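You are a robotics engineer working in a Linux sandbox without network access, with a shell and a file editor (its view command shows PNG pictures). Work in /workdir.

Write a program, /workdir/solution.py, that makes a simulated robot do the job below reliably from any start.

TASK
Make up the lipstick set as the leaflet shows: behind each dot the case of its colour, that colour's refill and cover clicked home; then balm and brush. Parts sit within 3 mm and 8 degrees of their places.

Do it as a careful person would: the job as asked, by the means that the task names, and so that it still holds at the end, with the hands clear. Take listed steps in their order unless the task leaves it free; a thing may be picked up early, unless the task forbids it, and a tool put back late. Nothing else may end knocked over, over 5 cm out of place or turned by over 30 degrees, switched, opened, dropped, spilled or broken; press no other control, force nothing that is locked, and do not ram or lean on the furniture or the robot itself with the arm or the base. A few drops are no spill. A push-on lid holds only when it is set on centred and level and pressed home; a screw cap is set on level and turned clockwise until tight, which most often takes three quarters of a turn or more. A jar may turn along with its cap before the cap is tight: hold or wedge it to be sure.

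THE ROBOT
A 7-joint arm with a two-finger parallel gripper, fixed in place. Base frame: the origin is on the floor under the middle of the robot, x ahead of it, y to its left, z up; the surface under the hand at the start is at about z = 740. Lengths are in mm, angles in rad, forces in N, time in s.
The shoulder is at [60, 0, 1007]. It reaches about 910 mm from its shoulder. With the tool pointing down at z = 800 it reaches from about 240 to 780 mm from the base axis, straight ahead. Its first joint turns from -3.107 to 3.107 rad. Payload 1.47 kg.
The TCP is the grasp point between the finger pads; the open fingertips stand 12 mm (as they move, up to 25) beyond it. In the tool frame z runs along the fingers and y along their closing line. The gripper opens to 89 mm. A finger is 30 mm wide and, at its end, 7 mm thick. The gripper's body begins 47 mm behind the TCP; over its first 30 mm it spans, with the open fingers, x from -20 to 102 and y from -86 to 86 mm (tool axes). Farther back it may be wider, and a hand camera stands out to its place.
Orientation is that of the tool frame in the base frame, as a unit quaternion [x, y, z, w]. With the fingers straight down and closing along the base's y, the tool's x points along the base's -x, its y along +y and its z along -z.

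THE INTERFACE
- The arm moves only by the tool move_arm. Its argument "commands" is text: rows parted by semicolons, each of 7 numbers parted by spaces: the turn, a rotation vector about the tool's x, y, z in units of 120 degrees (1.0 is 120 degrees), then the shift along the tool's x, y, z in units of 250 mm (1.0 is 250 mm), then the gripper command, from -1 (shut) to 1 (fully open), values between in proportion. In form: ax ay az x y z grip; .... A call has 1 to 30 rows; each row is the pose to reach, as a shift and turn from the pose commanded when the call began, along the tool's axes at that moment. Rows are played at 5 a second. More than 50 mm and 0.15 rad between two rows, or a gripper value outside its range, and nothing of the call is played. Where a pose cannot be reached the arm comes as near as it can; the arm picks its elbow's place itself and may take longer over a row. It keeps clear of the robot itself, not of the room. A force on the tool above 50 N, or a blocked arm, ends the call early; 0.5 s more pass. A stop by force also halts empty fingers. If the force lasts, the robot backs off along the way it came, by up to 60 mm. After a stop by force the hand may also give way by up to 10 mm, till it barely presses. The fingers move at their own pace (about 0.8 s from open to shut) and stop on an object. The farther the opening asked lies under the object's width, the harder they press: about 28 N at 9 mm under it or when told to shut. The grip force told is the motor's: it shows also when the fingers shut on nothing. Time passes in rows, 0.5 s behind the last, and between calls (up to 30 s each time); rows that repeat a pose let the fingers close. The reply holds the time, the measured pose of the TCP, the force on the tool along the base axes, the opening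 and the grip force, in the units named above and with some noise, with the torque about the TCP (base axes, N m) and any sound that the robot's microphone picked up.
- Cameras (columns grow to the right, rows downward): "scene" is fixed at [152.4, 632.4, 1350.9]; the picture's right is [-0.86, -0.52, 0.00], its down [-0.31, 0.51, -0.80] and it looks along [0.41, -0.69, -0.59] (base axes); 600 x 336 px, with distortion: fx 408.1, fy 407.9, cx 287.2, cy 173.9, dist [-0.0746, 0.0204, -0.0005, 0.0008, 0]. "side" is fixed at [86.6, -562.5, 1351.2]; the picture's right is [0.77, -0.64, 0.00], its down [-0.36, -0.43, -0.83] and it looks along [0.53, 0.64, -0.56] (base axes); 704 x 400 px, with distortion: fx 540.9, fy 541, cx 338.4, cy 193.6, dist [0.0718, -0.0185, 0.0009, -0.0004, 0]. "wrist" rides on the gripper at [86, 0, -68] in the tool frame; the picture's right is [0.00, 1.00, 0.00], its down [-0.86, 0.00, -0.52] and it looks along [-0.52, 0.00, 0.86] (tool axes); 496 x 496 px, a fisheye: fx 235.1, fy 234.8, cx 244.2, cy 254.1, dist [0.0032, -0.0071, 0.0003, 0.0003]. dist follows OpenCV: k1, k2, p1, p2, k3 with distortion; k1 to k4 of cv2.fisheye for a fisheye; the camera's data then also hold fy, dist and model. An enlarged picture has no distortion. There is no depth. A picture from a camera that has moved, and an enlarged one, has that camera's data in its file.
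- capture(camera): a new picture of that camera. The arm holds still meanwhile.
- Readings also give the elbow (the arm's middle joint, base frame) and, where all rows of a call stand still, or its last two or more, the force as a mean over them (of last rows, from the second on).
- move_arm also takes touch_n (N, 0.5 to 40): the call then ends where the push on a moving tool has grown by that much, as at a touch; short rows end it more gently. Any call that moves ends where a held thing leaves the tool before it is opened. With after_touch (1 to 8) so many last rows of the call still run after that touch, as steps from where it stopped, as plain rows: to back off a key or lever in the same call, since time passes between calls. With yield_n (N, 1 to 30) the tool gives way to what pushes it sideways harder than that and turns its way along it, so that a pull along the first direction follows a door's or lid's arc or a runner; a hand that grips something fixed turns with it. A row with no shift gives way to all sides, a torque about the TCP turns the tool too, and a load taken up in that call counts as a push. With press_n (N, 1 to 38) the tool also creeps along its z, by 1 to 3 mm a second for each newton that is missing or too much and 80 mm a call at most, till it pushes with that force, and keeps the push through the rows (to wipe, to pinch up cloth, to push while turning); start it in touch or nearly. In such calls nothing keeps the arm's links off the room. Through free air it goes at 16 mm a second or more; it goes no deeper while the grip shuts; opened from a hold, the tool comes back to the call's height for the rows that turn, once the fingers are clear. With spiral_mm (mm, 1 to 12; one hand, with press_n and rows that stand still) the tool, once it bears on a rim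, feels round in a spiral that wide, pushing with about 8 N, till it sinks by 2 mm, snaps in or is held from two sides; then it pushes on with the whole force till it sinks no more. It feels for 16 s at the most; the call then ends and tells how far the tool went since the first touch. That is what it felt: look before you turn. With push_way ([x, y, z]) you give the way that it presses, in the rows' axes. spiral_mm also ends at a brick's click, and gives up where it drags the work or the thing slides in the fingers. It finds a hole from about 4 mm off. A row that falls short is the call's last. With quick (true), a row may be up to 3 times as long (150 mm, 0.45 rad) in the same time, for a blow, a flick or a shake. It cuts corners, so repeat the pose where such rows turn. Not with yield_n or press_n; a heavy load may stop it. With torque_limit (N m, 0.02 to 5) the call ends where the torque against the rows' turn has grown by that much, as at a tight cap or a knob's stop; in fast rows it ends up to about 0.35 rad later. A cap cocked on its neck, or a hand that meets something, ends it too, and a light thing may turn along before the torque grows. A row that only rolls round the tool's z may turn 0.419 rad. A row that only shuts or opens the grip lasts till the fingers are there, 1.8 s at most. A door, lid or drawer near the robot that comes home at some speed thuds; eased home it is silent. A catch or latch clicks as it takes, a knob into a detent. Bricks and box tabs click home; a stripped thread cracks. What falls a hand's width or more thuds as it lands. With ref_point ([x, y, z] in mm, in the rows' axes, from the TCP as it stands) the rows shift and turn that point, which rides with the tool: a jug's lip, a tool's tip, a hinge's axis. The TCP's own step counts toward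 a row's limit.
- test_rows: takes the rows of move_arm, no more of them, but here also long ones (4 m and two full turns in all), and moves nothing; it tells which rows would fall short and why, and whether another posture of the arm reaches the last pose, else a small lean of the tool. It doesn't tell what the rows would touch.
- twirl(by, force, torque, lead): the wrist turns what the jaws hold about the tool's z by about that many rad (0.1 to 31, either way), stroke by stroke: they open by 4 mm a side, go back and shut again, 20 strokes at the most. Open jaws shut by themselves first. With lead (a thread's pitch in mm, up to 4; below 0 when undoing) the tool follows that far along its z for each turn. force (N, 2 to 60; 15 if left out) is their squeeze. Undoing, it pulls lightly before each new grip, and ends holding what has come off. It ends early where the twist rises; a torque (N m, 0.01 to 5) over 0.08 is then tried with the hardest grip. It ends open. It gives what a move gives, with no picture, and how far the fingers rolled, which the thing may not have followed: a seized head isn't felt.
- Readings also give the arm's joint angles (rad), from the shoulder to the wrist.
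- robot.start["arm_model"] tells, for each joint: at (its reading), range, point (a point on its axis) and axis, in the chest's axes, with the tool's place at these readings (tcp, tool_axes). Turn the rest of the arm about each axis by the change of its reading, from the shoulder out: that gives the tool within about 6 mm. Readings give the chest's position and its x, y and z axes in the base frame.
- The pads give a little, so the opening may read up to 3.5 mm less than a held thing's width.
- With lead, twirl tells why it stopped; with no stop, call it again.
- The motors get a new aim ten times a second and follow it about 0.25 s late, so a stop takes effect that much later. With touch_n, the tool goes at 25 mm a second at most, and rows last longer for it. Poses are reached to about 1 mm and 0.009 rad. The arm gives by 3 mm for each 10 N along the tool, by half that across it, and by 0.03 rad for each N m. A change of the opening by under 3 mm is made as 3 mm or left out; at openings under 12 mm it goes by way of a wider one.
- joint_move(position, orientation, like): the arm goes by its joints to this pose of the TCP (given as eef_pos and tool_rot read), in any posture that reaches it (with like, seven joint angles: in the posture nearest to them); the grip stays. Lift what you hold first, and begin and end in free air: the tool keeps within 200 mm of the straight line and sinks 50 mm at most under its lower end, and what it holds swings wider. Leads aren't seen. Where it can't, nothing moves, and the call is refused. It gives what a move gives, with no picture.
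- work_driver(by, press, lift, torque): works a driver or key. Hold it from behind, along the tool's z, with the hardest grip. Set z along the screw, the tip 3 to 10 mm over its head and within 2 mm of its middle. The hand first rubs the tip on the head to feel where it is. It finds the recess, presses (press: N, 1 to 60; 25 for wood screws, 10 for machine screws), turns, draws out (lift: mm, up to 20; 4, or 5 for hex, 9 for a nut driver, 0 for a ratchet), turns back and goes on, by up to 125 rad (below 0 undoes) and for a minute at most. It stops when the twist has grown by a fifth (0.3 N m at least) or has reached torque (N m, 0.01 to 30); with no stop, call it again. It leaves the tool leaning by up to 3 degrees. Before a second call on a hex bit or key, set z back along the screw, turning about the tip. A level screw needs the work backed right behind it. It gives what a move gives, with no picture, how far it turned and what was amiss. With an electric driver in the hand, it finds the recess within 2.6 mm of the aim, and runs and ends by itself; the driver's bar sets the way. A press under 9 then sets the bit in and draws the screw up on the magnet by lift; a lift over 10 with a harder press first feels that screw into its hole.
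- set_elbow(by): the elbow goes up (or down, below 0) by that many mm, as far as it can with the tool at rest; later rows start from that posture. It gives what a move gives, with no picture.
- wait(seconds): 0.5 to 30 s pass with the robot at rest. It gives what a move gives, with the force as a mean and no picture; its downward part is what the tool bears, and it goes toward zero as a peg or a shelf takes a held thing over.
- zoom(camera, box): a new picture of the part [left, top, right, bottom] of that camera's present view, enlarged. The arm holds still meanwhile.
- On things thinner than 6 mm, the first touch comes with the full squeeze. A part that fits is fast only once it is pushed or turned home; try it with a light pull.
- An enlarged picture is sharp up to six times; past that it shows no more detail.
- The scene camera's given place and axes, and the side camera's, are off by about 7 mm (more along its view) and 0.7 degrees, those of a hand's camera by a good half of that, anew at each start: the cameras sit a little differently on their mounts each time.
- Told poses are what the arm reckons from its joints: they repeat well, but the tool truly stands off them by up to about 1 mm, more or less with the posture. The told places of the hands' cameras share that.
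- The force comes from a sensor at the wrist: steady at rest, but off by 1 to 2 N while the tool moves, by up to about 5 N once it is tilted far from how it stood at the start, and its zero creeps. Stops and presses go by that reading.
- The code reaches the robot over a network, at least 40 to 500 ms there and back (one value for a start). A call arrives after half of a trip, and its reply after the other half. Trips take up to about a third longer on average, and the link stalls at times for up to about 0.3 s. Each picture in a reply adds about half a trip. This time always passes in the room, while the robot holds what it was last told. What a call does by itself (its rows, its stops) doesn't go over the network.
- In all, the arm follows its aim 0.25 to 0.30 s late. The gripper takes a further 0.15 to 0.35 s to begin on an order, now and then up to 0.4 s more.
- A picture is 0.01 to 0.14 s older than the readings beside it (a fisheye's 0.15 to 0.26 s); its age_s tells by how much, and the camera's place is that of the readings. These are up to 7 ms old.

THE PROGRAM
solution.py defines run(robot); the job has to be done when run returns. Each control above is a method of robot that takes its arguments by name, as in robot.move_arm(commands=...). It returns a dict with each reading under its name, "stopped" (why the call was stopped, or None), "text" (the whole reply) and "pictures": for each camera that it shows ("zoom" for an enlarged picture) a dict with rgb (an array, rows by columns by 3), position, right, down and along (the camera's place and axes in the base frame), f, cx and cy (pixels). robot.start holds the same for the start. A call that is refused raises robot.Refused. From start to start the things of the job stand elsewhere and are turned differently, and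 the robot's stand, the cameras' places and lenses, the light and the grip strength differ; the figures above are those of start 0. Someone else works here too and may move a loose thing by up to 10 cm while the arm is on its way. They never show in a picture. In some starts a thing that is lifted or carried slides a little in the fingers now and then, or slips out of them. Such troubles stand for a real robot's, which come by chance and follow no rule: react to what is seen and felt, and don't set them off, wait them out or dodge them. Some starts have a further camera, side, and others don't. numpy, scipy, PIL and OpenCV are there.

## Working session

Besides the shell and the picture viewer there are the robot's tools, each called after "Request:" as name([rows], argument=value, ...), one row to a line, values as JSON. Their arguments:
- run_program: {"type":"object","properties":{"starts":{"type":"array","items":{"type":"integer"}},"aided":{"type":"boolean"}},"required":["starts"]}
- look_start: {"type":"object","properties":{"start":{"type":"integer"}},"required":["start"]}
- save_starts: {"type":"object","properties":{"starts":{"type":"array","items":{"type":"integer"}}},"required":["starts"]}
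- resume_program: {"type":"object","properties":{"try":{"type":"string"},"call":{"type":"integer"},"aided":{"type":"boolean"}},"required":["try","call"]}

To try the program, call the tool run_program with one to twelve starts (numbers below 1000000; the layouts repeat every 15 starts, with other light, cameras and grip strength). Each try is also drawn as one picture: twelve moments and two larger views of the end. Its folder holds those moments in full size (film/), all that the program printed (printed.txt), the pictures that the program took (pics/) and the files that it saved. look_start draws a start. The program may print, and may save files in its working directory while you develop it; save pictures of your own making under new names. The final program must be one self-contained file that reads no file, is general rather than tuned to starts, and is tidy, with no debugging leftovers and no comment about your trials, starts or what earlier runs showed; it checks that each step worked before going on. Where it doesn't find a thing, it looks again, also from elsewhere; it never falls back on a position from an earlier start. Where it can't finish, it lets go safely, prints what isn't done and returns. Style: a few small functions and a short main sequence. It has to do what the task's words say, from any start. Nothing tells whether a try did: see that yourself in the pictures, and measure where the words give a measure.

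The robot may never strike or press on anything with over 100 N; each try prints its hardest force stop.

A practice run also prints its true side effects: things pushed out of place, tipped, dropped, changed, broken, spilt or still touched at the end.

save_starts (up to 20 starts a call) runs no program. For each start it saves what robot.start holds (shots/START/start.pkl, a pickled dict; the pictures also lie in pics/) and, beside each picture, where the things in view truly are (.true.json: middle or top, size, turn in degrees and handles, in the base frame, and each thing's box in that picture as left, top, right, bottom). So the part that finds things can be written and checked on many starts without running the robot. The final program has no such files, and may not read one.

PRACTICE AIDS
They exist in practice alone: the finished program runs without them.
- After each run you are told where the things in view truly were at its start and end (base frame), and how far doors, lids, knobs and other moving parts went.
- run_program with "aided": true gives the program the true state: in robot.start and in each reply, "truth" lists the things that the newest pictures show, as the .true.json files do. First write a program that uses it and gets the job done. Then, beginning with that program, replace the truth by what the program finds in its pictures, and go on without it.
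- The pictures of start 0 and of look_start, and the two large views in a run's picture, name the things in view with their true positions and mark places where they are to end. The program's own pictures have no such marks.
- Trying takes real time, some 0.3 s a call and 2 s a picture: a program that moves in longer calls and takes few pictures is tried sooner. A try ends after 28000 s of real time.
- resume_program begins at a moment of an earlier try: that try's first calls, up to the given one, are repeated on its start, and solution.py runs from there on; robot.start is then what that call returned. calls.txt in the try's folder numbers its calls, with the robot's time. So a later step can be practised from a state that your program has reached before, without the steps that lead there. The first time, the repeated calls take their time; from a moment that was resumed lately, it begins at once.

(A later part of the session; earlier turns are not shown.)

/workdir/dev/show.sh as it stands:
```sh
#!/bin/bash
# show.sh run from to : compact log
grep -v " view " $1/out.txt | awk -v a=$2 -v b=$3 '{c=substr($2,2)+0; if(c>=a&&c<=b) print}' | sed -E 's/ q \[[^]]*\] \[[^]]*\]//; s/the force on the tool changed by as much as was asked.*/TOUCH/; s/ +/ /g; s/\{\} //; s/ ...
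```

```bash
cd /workdir && cat dev/stats.py | head -30; grep -n "spiral" runs/017_start15/out.txt | cut -c1-260; dev/show.sh runs/017_start15 88 112 170 | cut -c1-170
```

```text
import re,sys,glob
for f in sorted(sum((glob.glob(f'/workdir/runs/{a}/out.txt') for a in sys.argv[1:]),[])):
    out=[];cur=None
    for l in open(f):
        m=re.search(r'== PLAN (.*?) \[.*?(seat|\(\'->)',l)
        if m: cur=[''.join(w[:2] for w in m[1].split()),'' if m[2]=='seat' else '~']; out.append(cur)
        elif cur is None: continue
        elif ' mouth ' in l: cur[1]+='.'
        elif 'spiral_mm' in l: cur[1]+='S' if 'stopped in' in l else 'X'
        elif ' pressed ' in l: cur[1]+='%.0f'%float(l.split()[3])+('' if 'snap' in l else '?')
        elif 'SETBACK' in l: cur[1]+='!'+l.split()[1]
    print(f.split('/')[-2],' '.join(a+b for a,b in out))
142: 197.8 c102    mv 5 {'press_n': 7.0, 'spiral_mm': 3.0} [461.1  69.  801.5] [16.2  1.3 -0.1] F [ 0.7 -3.1  6. ] g 20.5 27.0 q [ 0.4  0.1 -0.2  2.5  0.   0.5 -0.1] [0.5 0.1]  
 163.2 c89 grip purple case foot [ 0.23 -0. 49.4 ] -> [-0.21 0.22 49.38] turn [-0. 0.2 0. ] [550.16 0.72 0.76] err [-1.85 -0.52 0.62] tilt 0
 166.8 c90 mv 7 {touch_n: 4.0} [462.7 68.8 827.9] [15.1 -0.3 -0.2] F [-0.1 -0.2 -0.2] g 20.5 27.7 
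 167.8 c91 mv 2 {touch_n: 4.0} [463.7 68.2 828. ] [15.1 -0.3 -0.2] F [ 0.2 -0.3 -0.3] g 20.5 27.7 
 168.7 c92 mv 2 {touch_n: 4.0} [462.7 68.7 827.9] [15.1 -0.3 -0.2] F [ 0.1 -0.2 -0.3] g 20.5 27.3 
 169.7 c93 mv 2 {touch_n: 4.0} [463.7 68.5 827.8] [15.1 -0.3 -0.2] F [ 0. -0.3 -0.3] g 20.5 28.1 
 169.7 c94 grip purple case foot [-0.21 0.22 49.38] -> [-0.27 0.21 49.38] turn [ 0. -0.1 -0. ] [499.87 0.72 0.71] err [-2.69 -0.93 0.42] tilt 0
 169.7 c94 mouth [462.34 69.03 770. ] stand [528.28 30.65 740. ] foot [463.33 68.01 778.42]
 172.5 c95 mv 4 {touch_n: 4.0} [462.6 68.8 821.9] [15.1 -0.3 -0.2] F [ 0.2 0. -0.3] g 20.5 27.8 
 173.5 c96 mv 2 {touch_n: 4.0} [463. 69.8 821.6] [15.1 -0.3 -0.2] F [ 0.2 -0.1 -0.3] g 20.5 28.0 
 174.7 c97 mv 13 {touch_n: 3.5} [462.9 69.7 819.1] [15.1 -0.3 -0.2] F [-0.2 -0.4 0.1] g 20.5 27.8 stopped in row 3: TOUCH
 175.7 c98 mv 2 [462.7 69.6 826.4] [15.1 -0.3 -0.2] F [ 0.1 -0.2 -0.2] g 20.5 28.3 
 175.7 c99 grip purple case foot [-0.27 0.21 49.38] -> [-0.18 0.27 49.38] turn [-0. 0. 0.] [535.36 0.71 0.77] err [-2.6 -0.86 0.02] tilt 0
 175.7 c99 mouth [462.2 68.81 770. ] stand [528.15 30.44 740. ] foot [462.42 69.07 777.02]
 178.3 c100 mv 3 {touch_n: 4.0} [462.7 69.6 822.4] [15.1 -0.3 -0.2] F [ 0.1 -0.1 -0.1] g 20.5 28.4 
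 179.6 c101 mv 14 {touch_n: 3.5} [462.7 69.6 818.8] [15.1 -0.3 -0.2] F [ 0. -0.3 -0.4] g 20.5 27.6 stopped in row 4: TOUCH
 197.8 c102 mv 5 {press_n: 7.0, spiral_mm: 3.0} [461.1 69. 801.5] [16.2 1.3 -0.1] F [ 0.7 -3.1 6. ] g 20.5 27.0 
 198.9 c103 mv 3 [460.7 68.7 804.4] [16.6 1.2 -0.2] F [ 3.8 -3.6 -2. ] g 20.5 27.9 
 200.9 c104 mv 3 [460.9 68.7 804.6] [16.6 1.3 -0.3] F [ 0. -0.2 0. ] g 31.6 0.2 
 201.9 c105 mv 2 [459. 69.7 833.8] [16.6 1. -0. ] F [ 0. -0.3 -0.2] g 31.6 0.0 
 201.9 c106 seen purple case [461.34 68.12 772.12] [0. 0. 1.] True [494.71 0.75 0.76] err [-1.66 -0.88 0.12] tilt 0
 201.9 c106 == PLAN orange case [534.74 298.93 760. ] [30. -0. 0.] -> seat cost 0.0
 204.9 c107 mv 10 [532.8 300.7 826.4] [30. -0.4 0.2] F [ 0. -0.2 0. ] g 31.6 0.1 
 204.9 c109 seen orange case [534.73 298.49 760. ] [0. 0. 1.] True [1030.33 0.87 0.96] err [-1.27 -1.51 0. ] tilt 0
 206.3 c110 mv 2 [533.5 299. 826.5] [30. -0.4 0.2] F [ 0.1 0. -0.2] g 31.6 0.2 
 208.5 c111 mv 8 {touch_n: 4.0} [533.7 299.1 794.8] [30. -0.4 0.2] F [ 0. -0.3 0. ] g 31.6 0.1 
 209.8 c112 mv 4 {touch_n: 3.5} [533.4 299.2 788.9] [30. 0.1 0.1] F [ 0.1 -0.3 -0.1] g 31.6 0.0 
 209.8 c112 forget (case, orange)
```

```bash
cd /workdir && wc -l src/* && cat dev/mk.sh && cat src/d_job.py
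```

```text
  253 src/a_shapes.py
  247 src/b_vision.py
  294 src/b_x_finding.py
  389 src/c_arm.py
  527 src/d_job.py
 1710 total
#!/bin/bash
cd /workdir; cat src/a_shapes.py src/b_vision.py src/b_x_finding.py src/c_arm.py src/d_job.py "$@" > solution.py && python3 -m py_compile solution.py && wc -l solution.py


# ---------------------------------------------------------------- keeping track of the table

START = tool_pose((460, 0, 1020))
LOOKOUTS = [tool_pose((540, y, 925), 0, .26) for y in (390, 130, -130, -390)]
OTHER_LOOKOUTS = [tool_pose((x, y, 905), yaw, .2) for x, yaw in ((600, 1.57), (440, -1.57))
                  for y in (-360, -120, 120, 360)]
CLICK_LIMIT = 20.0
FINDERS = {"stand": find_stand, "holder": find_holder}


class Scene:
    """Where the things are, as last seen. The held part's pose is in the tool frame."""

    def __init__(self, arm):
        self.arm, self.camera = arm, Camera(NOMINAL_MOUNT)
        self.lens = arm.robot.start["pictures"]["wrist"]
        self.fixtures, self.parts, self.held, self.taken = {}, {}, None, None
        self.colours, self.joined, self.last_seen = None, set(), {}

    @property
    def stand(self):
        return self.fixtures["stand"]

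    @property
    def carried(self):
        return self.held.moved(self.arm.tool)

    def standing(self, but=None):
        return [t for t in (*self.fixtures.values(), *self.parts.values()) if t is not but]

    def things(self, but=None):
        return self.standing(but) + ([self.carried] if self.held else [])

    def seat(self, key):
        """A part as it is to end."""
        kind, colour = key
        x, y, _ = HOLES[self.colours.index(colour) if colour else {"balm": 4, "brush": 5}[kind]]
        return Thing(kind, pose(apply(self.stand.T, (x, y, STAND_FLOOR + ON_CASE.get(kind, 0)))), colour)

    def ready_for(self, key):
        """Whether the part that comes under this one is in place."""
        below = {"refill": "case", "cover": "refill"}.get(key[0])
        return not below or self.done((below, key[1]))

    def seated(self, key):
        if key not in self.parts or not self.ready_for(key):
            return False
        part, seat = self.parts[key], self.seat(key)
        return (abs(part.foot - seat.foot) < (8, 8, 3.5)).all() and part.axis[2] > .99

    def done(self, key):
        return key in self.joined or key[0] not in ON_CASE and self.seated(key)

    def view(self, picture):
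        return View(picture, self.arm.tool, self.arm.gap, self.camera)

    def capture(self):
        return self.view(self.arm.call("capture", camera="wrist")["pictures"]["wrist"])

    def zoom(self, point, radius):
        whole = self.view(self.lens)
        size = np.array(whole.shape[::-1])
        half = np.clip(radius / whole.pixel_size(point), size[0] / 12, size[0] / 3)
        centre = np.clip(whole.project(point), half + 1, size - half - 1)
        box = [float(value) for value in (*(centre - half), *(centre + half))]
        return self.view(self.arm.call("zoom", camera="wrist", box=box)["pictures"]["zoom"])

    def travel(self, tool, opening=None):
        """Goes to a pose over the things; an empty hand takes on the opening on its way."""
        arm, things = self.arm, self.standing()
        if opening is not None:
            arm.opening = opening
        gap = 2 * self.held.radius if self.held else round(max(arm.gap, arm.opening))
        if arm.twisted:
            arm.move(*clear_route(arm.aim, START, things, gap, self.held))
            arm.rest_at(START)
        arm.go(*clear_route(arm.aim, tool, things, gap, self.held))

    def shift(self, old, new):
        """Notes that the stand or the holder is elsewhere, with all that is in it."""
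        if old:
            motion = new.T @ inverse(old.T)
            if old.kind == "holder" and motion[0, 0] < 0:
                motion = motion @ turned_about(old.foot, UP * np.pi)
            self.parts.update({key: part.moved(motion) for key, part in self.parts.items()
                               if under(part.foot, [old]) and part.foot[2] > TABLE + 3})
        self.fixtures[new.kind] = new

    def locate(self, views, kind):
        """Searches pictures for the stand or the holder. Tells whether it is there."""
        old, new = self.fixtures.get(kind), FINDERS[kind](views)
        others = [t for t in self.things(old) if not old or not under(t.foot, [old])]
        new = new and fit(views, new, others, ON_TABLE, (6, 4, 2, 1))
        if not new or not confirmed(views, new, others, .35, 40):
            return False
        self.shift(old, new)
        return True

    def follow(self, view, kind):
        """Checks that the stand or the holder is where it was, if the picture shows that place well."""
        old = self.fixtures.get(kind)
        if not old or np.linalg.norm(old.middle - view.eye) > 300 or not view.shows(old.middle, 30):
            return
        others = self.things(old)
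        new = fit([view], old, others, ON_TABLE, (3, 2, 1))
        found, total = support([view], new, others)
        if total > 60 and found < .4 * total:
            if not self.locate([view], kind):
                raise Lost(f"the {kind} is not where it was")
        elif total > 60 and apart(old.T, new.T)[0] + 100 * apart(old.T, new.T)[1] > 2.5:
            self.shift(old, new)

    def forget(self, key):
        if key in self.parts:
            self.last_seen[key] = self.parts.pop(key).middle

    def identify(self, view):
        """Takes a closer look at what may be a missing part."""
        loose = [key for key in PARTS if not self.done(key) and not (self.held and self.held.key == key)]
        for paint in dict.fromkeys(body_paint(*key) for key in loose):
            kin, tried = [key for key in loose if body_paint(*key) == paint], []
            for point in sightings(view, paint, self.things()):
                if all(key in self.parts for key in kin) or any(np.linalg.norm(point - p) < 22 for p in tried):
                    continue
                close = self.zoom(point, 75 if paint == "black" else 48)
                fallen = [key for key in kin if key in self.last_seen and key not in self.parts]
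                part = recognise(close, point, kin, fallen, self.things())
                tried.append(point)
                if part:
                    self.parts[part.key] = part
                    tried.append(part.middle)

    def look(self):
        """Takes a picture and brings what is known up to date with it."""
        view = self.capture()
        for kind in FINDERS:
            self.follow(view, kind)
        for key, part in list(self.parts.items()):
            if key not in self.joined and vanished(view, part, self.things(part)):
                self.forget(key)
        self.identify(view)

    def views_from(self, tools):
        views = []
        for tool in tools:
            self.travel(tool, None if self.held else OPEN)
            views.append(self.capture())
        return views

    def over_stand(self, height):
        x, y, z = self.stand.foot
        return np.clip(x, 420, 590), y, z + height

    def learn_stand(self, views):
        """Calibrates the camera on the stand, and reads the dots."""
        views = views + self.views_from([tool_pose(self.over_stand(145), yaw) for yaw in (-1.4, 0, 1.4)])
        self.fixtures["stand"] = calibrate(self.camera, views, self.stand)
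        self.colours = dot_colours(views, self.stand)

    def survey(self):
        """Looks over the whole table for the stand, the holder and the leaflet."""
        views = []
        for tools in (LOOKOUTS, OTHER_LOOKOUTS[4:]):
            views += self.views_from(tools)
            if self.camera.grey is None:
                self.camera.grey = table_grey(views)
            stand = find_stand(views)
            leaflet = stand and find_leaflet(views, stand)
            if leaflet:
                self.fixtures["leaflet"] = leaflet
            if stand and not self.colours:
                self.fixtures["stand"] = stand
                self.learn_stand(views)
            found = [self.locate(views, kind) for kind in FINDERS]
            if all(found) and leaflet:
                return
        if not found[0]:
            self.colours = None
            raise Lost("the stand is not to be seen")

    def search(self, keys, tools):
        """Looks from one pose after another till these parts are found."""
        for tool in tools:
            if any(key not in self.parts for key in keys):
                self.travel(tool, OPEN)
                self.look()

    def find(self, key):
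        if key not in self.parts:
            near = self.last_seen.get(key, self.stand.foot)
            for tools in (LOOKOUTS, OTHER_LOOKOUTS):
                self.search([key], sorted(tools, key=lambda tool: np.linalg.norm(tool[:3, 3] - near)))
        if key not in self.parts:
            raise Setback("it is not to be seen")
        return self.parts[key]

    def measure_part(self, key):
        """Fits a resting part in an enlarged picture."""
        part = self.parts.get(key)
        if part:
            others = self.things(part)
            view = self.zoom(part.middle, part.length / 2 + 20)
            part = best_fit(view, [part], others)[1]
            if part and convincing(view, part, others):
                self.parts[key] = part
                return part
            self.forget(key)
        raise Setback("it is not where it was")

    def check_seated(self, key):
        """Checks in an enlarged picture that a part is in its seat."""
        seat, others = self.seat(key), self.things(self.parts[key])
        view = self.zoom(seat.middle, seat.length / 2 + 20)
        if not convincing(view, fit([view], seat, others, (1, 1, .3, 0, 0, 0)), others):
            self.forget(key)
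            raise Setback("it is not in its seat")

    def hold(self, part):
        """Notes a part as held, at its pose in the base frame."""
        self.held = self.taken = part.moved(inverse(self.arm.tool))

    def measure_grip(self, view):
        """Fits the held part, which may have slid between the pads."""
        part, has_slid = fit_held(view, self.taken.moved(self.arm.tool), self.standing())
        self.held = part.moved(inverse(self.arm.tool))
        if has_slid:
            self.taken = self.held

    def measure_seat(self, view, key):
        """Fits the stand, and the case if a part is to go on it. Gives the middle of the opening."""
        kind, colour = key
        others = self.things(self.stand)
        stand = fit([view], self.stand, others, (2, 2, 0, 0, 0, .01), (2, 1, .6))
        if not confirmed([view], stand, others, .45, 8):
            raise Setback("the stand is not where it was")
        self.shift(self.stand, stand)
        if kind not in ON_CASE:
            return self.seat(key).at(stand.length - STAND_FLOOR)
        others = self.things(self.parts.get(("case", colour)))
        case = fit([view], self.seat(("case", colour)), others, (.5, .5, 0, 0, 0, 0), (1.5, 1, .6))
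        if not confirmed([view], case, others, .35):
            raise Setback("its case is not where it was")
        return case.at(case.length if kind == "refill" else ON_CASE["refill"] + SLEEVE_TOP)


# ---------------------------------------------------------------- handling a part

def holding(scene):
    return 1.1 * scene.held.radius < scene.arm.gap < 2 * scene.held.radius + 2


def check_grip(scene):
    if not holding(scene):
        raise Setback("it is not in the fingers")


def rise(scene):
    scene.arm.go(overhead(scene.arm.aim, scene.standing(), scene.held))


def squared(grip):
    """A part, in the tool frame, as the closing pads bring it between them."""
    turn = turned_about(grip.middle, np.cross(grip.axis, unit(grip.axis * (1, 0, 1))))
    return grip.moved(pose((0, -grip.middle[1], 0)) @ turn)


def take(scene, key, tool):
    """Goes over a part, looks again, and grips it."""
    arm, planned = scene.arm, scene.parts[key]
    scene.travel(overhead(tool, scene.standing()), wide(planned))
    scene.look()
    part = scene.measure_part(key)
    tool = part.T @ inverse(planned.T) @ tool
    if apart(part.T, planned.T)[0] > 10 or cost(tool, part, scene.standing(part)) == np.inf:
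        raise Setback("things have moved")
    back = unit(UP - tool[:3, 1] * tool[2, 1])  # upward between the pads
    near = pose(back * min(30, arm.aim[2, 3] - tool[2, 3])) @ tool
    arm.go(raised(near, arm.aim[2, 3] - near[2, 3]))
    if arm.move(near, pose(back * 6) @ tool, step=5.0, touch_n=4.0) and not arm.move(tool, step=2.0, touch_n=3.5):
        arm.go(raised(arm.aim, .8))
    if apart(arm.aim, tool)[0] > 3.5:
        raise Setback("the fingers met something")
    scene.hold(squared(part.moved(inverse(arm.tool))).moved(arm.tool))
    scene.forget(key)
    arm.set_opening(SHUT)
    check_grip(scene)


def let_go(scene, part):
    """Opens the fingers, leaving the held part at a pose, and rises clear."""
    scene.held, scene.parts[part.key] = None, part
    scene.arm.set_opening(wide(part))
    rise(scene)


def pose_for(scene, goal):
    """The pose of the tool that has the held part just short of a goal, if there is room for the hand."""
    total, tool = best_pose(goal.moved(pose(UP * 2.5)), inverse(scene.held.T), scene.standing(), held=True)
    return tool if total < np.inf else None


def carry(scene, goal_of):
    """Brings the held part over its goal, and follows the goal if that has moved meanwhile."""
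    for _ in range(3):
        goal = goal_of()
        tool = pose_for(scene, goal)
        if tool is None:
            raise Setback("there is no room for the hand")
        over = overhead(tool, scene.standing(), scene.held)
        rise(scene)
        scene.travel(over)
        check_grip(scene)
        try:
            scene.look()
        except Lost:
            scene.survey()
        if max(apart(goal.T, goal_of().T)[0], apart(scene.arm.aim, over)[0]) < 4:
            if cost(tool, scene.held.moved(tool), scene.standing()) < np.inf:
                scene.measure_grip(scene.zoom(scene.carried.middle, goal.length / 2 + 18))
                return
    raise Setback("its place keeps changing")


def hold_over(scene, point, axis=UP):
    """Brings the held part's foot sideways and then down to a point, with its axis set right."""
    arm, part = scene.arm, scene.carried
    turn = np.cross(part.axis, axis)
    turn *= np.linalg.norm(turn) > .02
    over = pose((point - part.foot) * (1, 1, 0)) @ turned_about(part.foot, turn) @ arm.tool
    free = arm.move(over, raised(over, point[2] - part.foot[2]), step=5.0, touch_n=4.0)
    for _ in range(3):
        off = (point - scene.carried.foot) * (1, 1, 0)
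        if free and np.linalg.norm(off) > .4:
            free = arm.move(pose(.7 * off) @ arm.aim, touch_n=4.0)
    check_grip(scene)


def set_down(scene, goal):
    """Leaves the held part on the table."""
    arm = scene.arm
    carry(scene, lambda: goal)
    hold_over(scene, goal.foot + UP * 10, goal.axis)
    touched = arm.feel_down(scene.carried.foot[2] - goal.foot[2] + 6)
    check_grip(scene)
    arm.go(raised(arm.aim, .3 * touched))
    middle = scene.carried.middle
    let_go(scene, part_at(*goal.key, (*middle[:2], goal.middle[2]), goal.axis))


def put_aside(scene):
    """Leaves the held part on the table in any posture that the grip allows."""
    part, things = scene.carried, scene.standing()
    upright = standing_places(part, things)
    for goal in upright + lying_places(part, things) + [reversed_part(place) for place in upright]:
        if pose_for(scene, goal) is not None:
            return set_down(scene, goal)
    raise Setback(f"there is no place for the {part.name}")


def enter(scene, key):
    """Lines the held part up with its seat and lowers it in."""
    arm, seat = scene.arm, scene.seat(key)
    hold_over(scene, seat.at(45 if key[0] == "cover" else 27))
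    for attempt, aside in enumerate((0, 0, .8, -.8, 0)):
        view = scene.zoom((scene.carried.at(20) + seat.at(18)) / 2, 45)
        scene.measure_grip(view)
        mouth = scene.measure_seat(view, key)
        hold_over(scene, mouth + UP * 2.5 + aside * unit(arm.aim[:3, 0] * (1, 1, 0)))
        arm.feel_down(scene.carried.foot[2] - seat.foot[2] + 3)
        check_grip(scene)
        short = scene.carried.foot[2] - mouth[2]
        if 1 < abs(short) < 8:
            scene.hold(scene.carried.moved(pose(-UP * short)))
        if attempt and abs(short) < 4:
            arm.feel_round(3.0)
        if scene.carried.foot[2] < mouth[2] - 8:
            return
        arm.go(raised(arm.aim, max(0, mouth[2] + 7 - scene.carried.foot[2])))
    raise Setback("it does not go in")


def push_home(scene, key, again):
    """Leaves the held part at the bottom of its seat; a refill or a cover is pressed till it clicks."""
    arm, seat = scene.arm, scene.seat(key)
    if scene.carried.foot[2] > seat.foot[2] + 4:
        arm.feel_down(scene.carried.foot[2] - seat.foot[2])
    try:
        if key[0] in ON_CASE:
            force = arm.press(CLICK_LIMIT)
            if "snap" in arm.heard or again and force > CLICK_LIMIT:
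                scene.joined |= {key, ("case", key[1])}
    finally:
        let_go(scene, seat)
    if key not in scene.joined:
        scene.check_seated(key)


def roll_out(scene, key):
    """Rolls a lying part into the open under the shut fingers."""
    arm, part = scene.arm, scene.parts[key]
    tool, _ = rolling_stroke(part, scene.standing(part))
    scene.travel(overhead(tool, scene.standing()), wide(part))
    scene.look()
    part = scene.measure_part(key)
    tool, shift = rolling_stroke(part, scene.standing(part))
    scene.travel(overhead(tool, scene.standing()), SHUT)
    if arm.move(raised(tool, 6), step=5.0, touch_n=4.0) and arm.feel_down(10):
        arm.go(raised(arm.aim, -1))
        arm.move(pose(shift) @ arm.aim, step=2.0, touch_n=10.0)
    scene.forget(key)
    rise(scene)
    arm.set_opening(wide(part))
    scene.look()


def make_room(scene, key):
    """Frees a part that no grip reaches: moves a neighbour aside, or else rolls it out."""
    part = scene.parts[key]
    gaps = {other: distance_to(other, part_points(part)).min() for other in scene.parts.values()
            if other is not part and not scene.done(other.key)}
    for other in sorted((other for other in gaps if gaps[other] < 35), key=gaps.get):
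        with suppress(Blocked):
            things = scene.standing(other)
            tool, goal = plan(other, standing_places(other, things)[0], things)
            take(scene, other.key, tool)
            return set_down(scene, goal)
    if not part.lying:
        raise Setback(f"the {part.name} is wedged in")
    roll_out(scene, key)


def advance(scene, key):
    """One move of a part: into its seat, or into a posture from which it can get there."""
    part, seat = scene.find(key), scene.seat(key)
    if scene.done(key):
        return
    in_seat = scene.seated(key)
    try:
        tool, goal = plan(part, seat, scene.standing(part))
    except Blocked:
        return make_room(scene, key)
    take(scene, key, tool)
    if goal is not seat:
        return set_down(scene, goal)
    if not in_seat:
        carry(scene, lambda: scene.seat(key))
        enter(scene, key)
    push_home(scene, key, again=in_seat)


def recover(scene):
    """After a setback: frees the hand and rises clear."""
    arm = scene.arm
    if scene.held and holding(scene):
        put_aside(scene)
    elif scene.held:
        scene.last_seen[scene.held.key] = scene.carried.middle
        arm.opening, scene.held = wide(scene.held), None
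        arm.wait(3)
    rise(scene)
    scene.look()


def persist(scene, step, *arguments, tries=5):
    """Does a step, recovering from setbacks and trying again. Tells whether it worked."""
    trouble = None
    for _ in range(tries):
        try:
            if isinstance(trouble, Lost):
                scene.survey()
            if trouble or scene.held:
                recover(scene)
            step(scene, *arguments)
            return True
        except Setback as setback:
            trouble = setback
    print(f"Giving up for now: {trouble}")
    return False


# ---------------------------------------------------------------- the job

def look_round(scene):
    scene.arm.rest_at(START)
    scene.survey()
    scene.search(PARTS, LOOKOUTS)


def put_in_place(scene, key):
    for _ in range(7):
        if scene.ready_for(key) and not scene.done(key):
            advance(scene, key)


def inspect(scene):
    """Looks at the stand from two sides, forgetting what is no longer in its place."""
    for yaw in (-.7, .7):
        scene.travel(tool_pose(scene.over_stand(165), yaw), OPEN)
        scene.look()


def withdraw(scene):
    """Takes the hand clear; a part for which no better place was found is left where it is."""
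    if scene.held:
        scene.arm.feel_down(scene.carried.foot[2] - TABLE + 5)
        let_go(scene, scene.carried)
    scene.travel(START, OPEN)


def run(robot):
    scene = Scene(Arm(robot))
    left = PARTS
    if persist(scene, look_round, tries=3):
        for _ in range(2):
            for kind in PROFILES:
                for key in 2 * [key for key in PARTS if key[0] == kind]:
                    persist(scene, put_in_place, key)
            persist(scene, inspect, tries=2)
            left = [key for key in PARTS if not scene.done(key)]
            if not left:
                break
    with suppress(Setback):
        withdraw(scene)
    names = [f"{colour} {kind}".strip() for kind, colour in left]
    print("Not done: " + ", ".join(names) if left else "The set is made up.")
```

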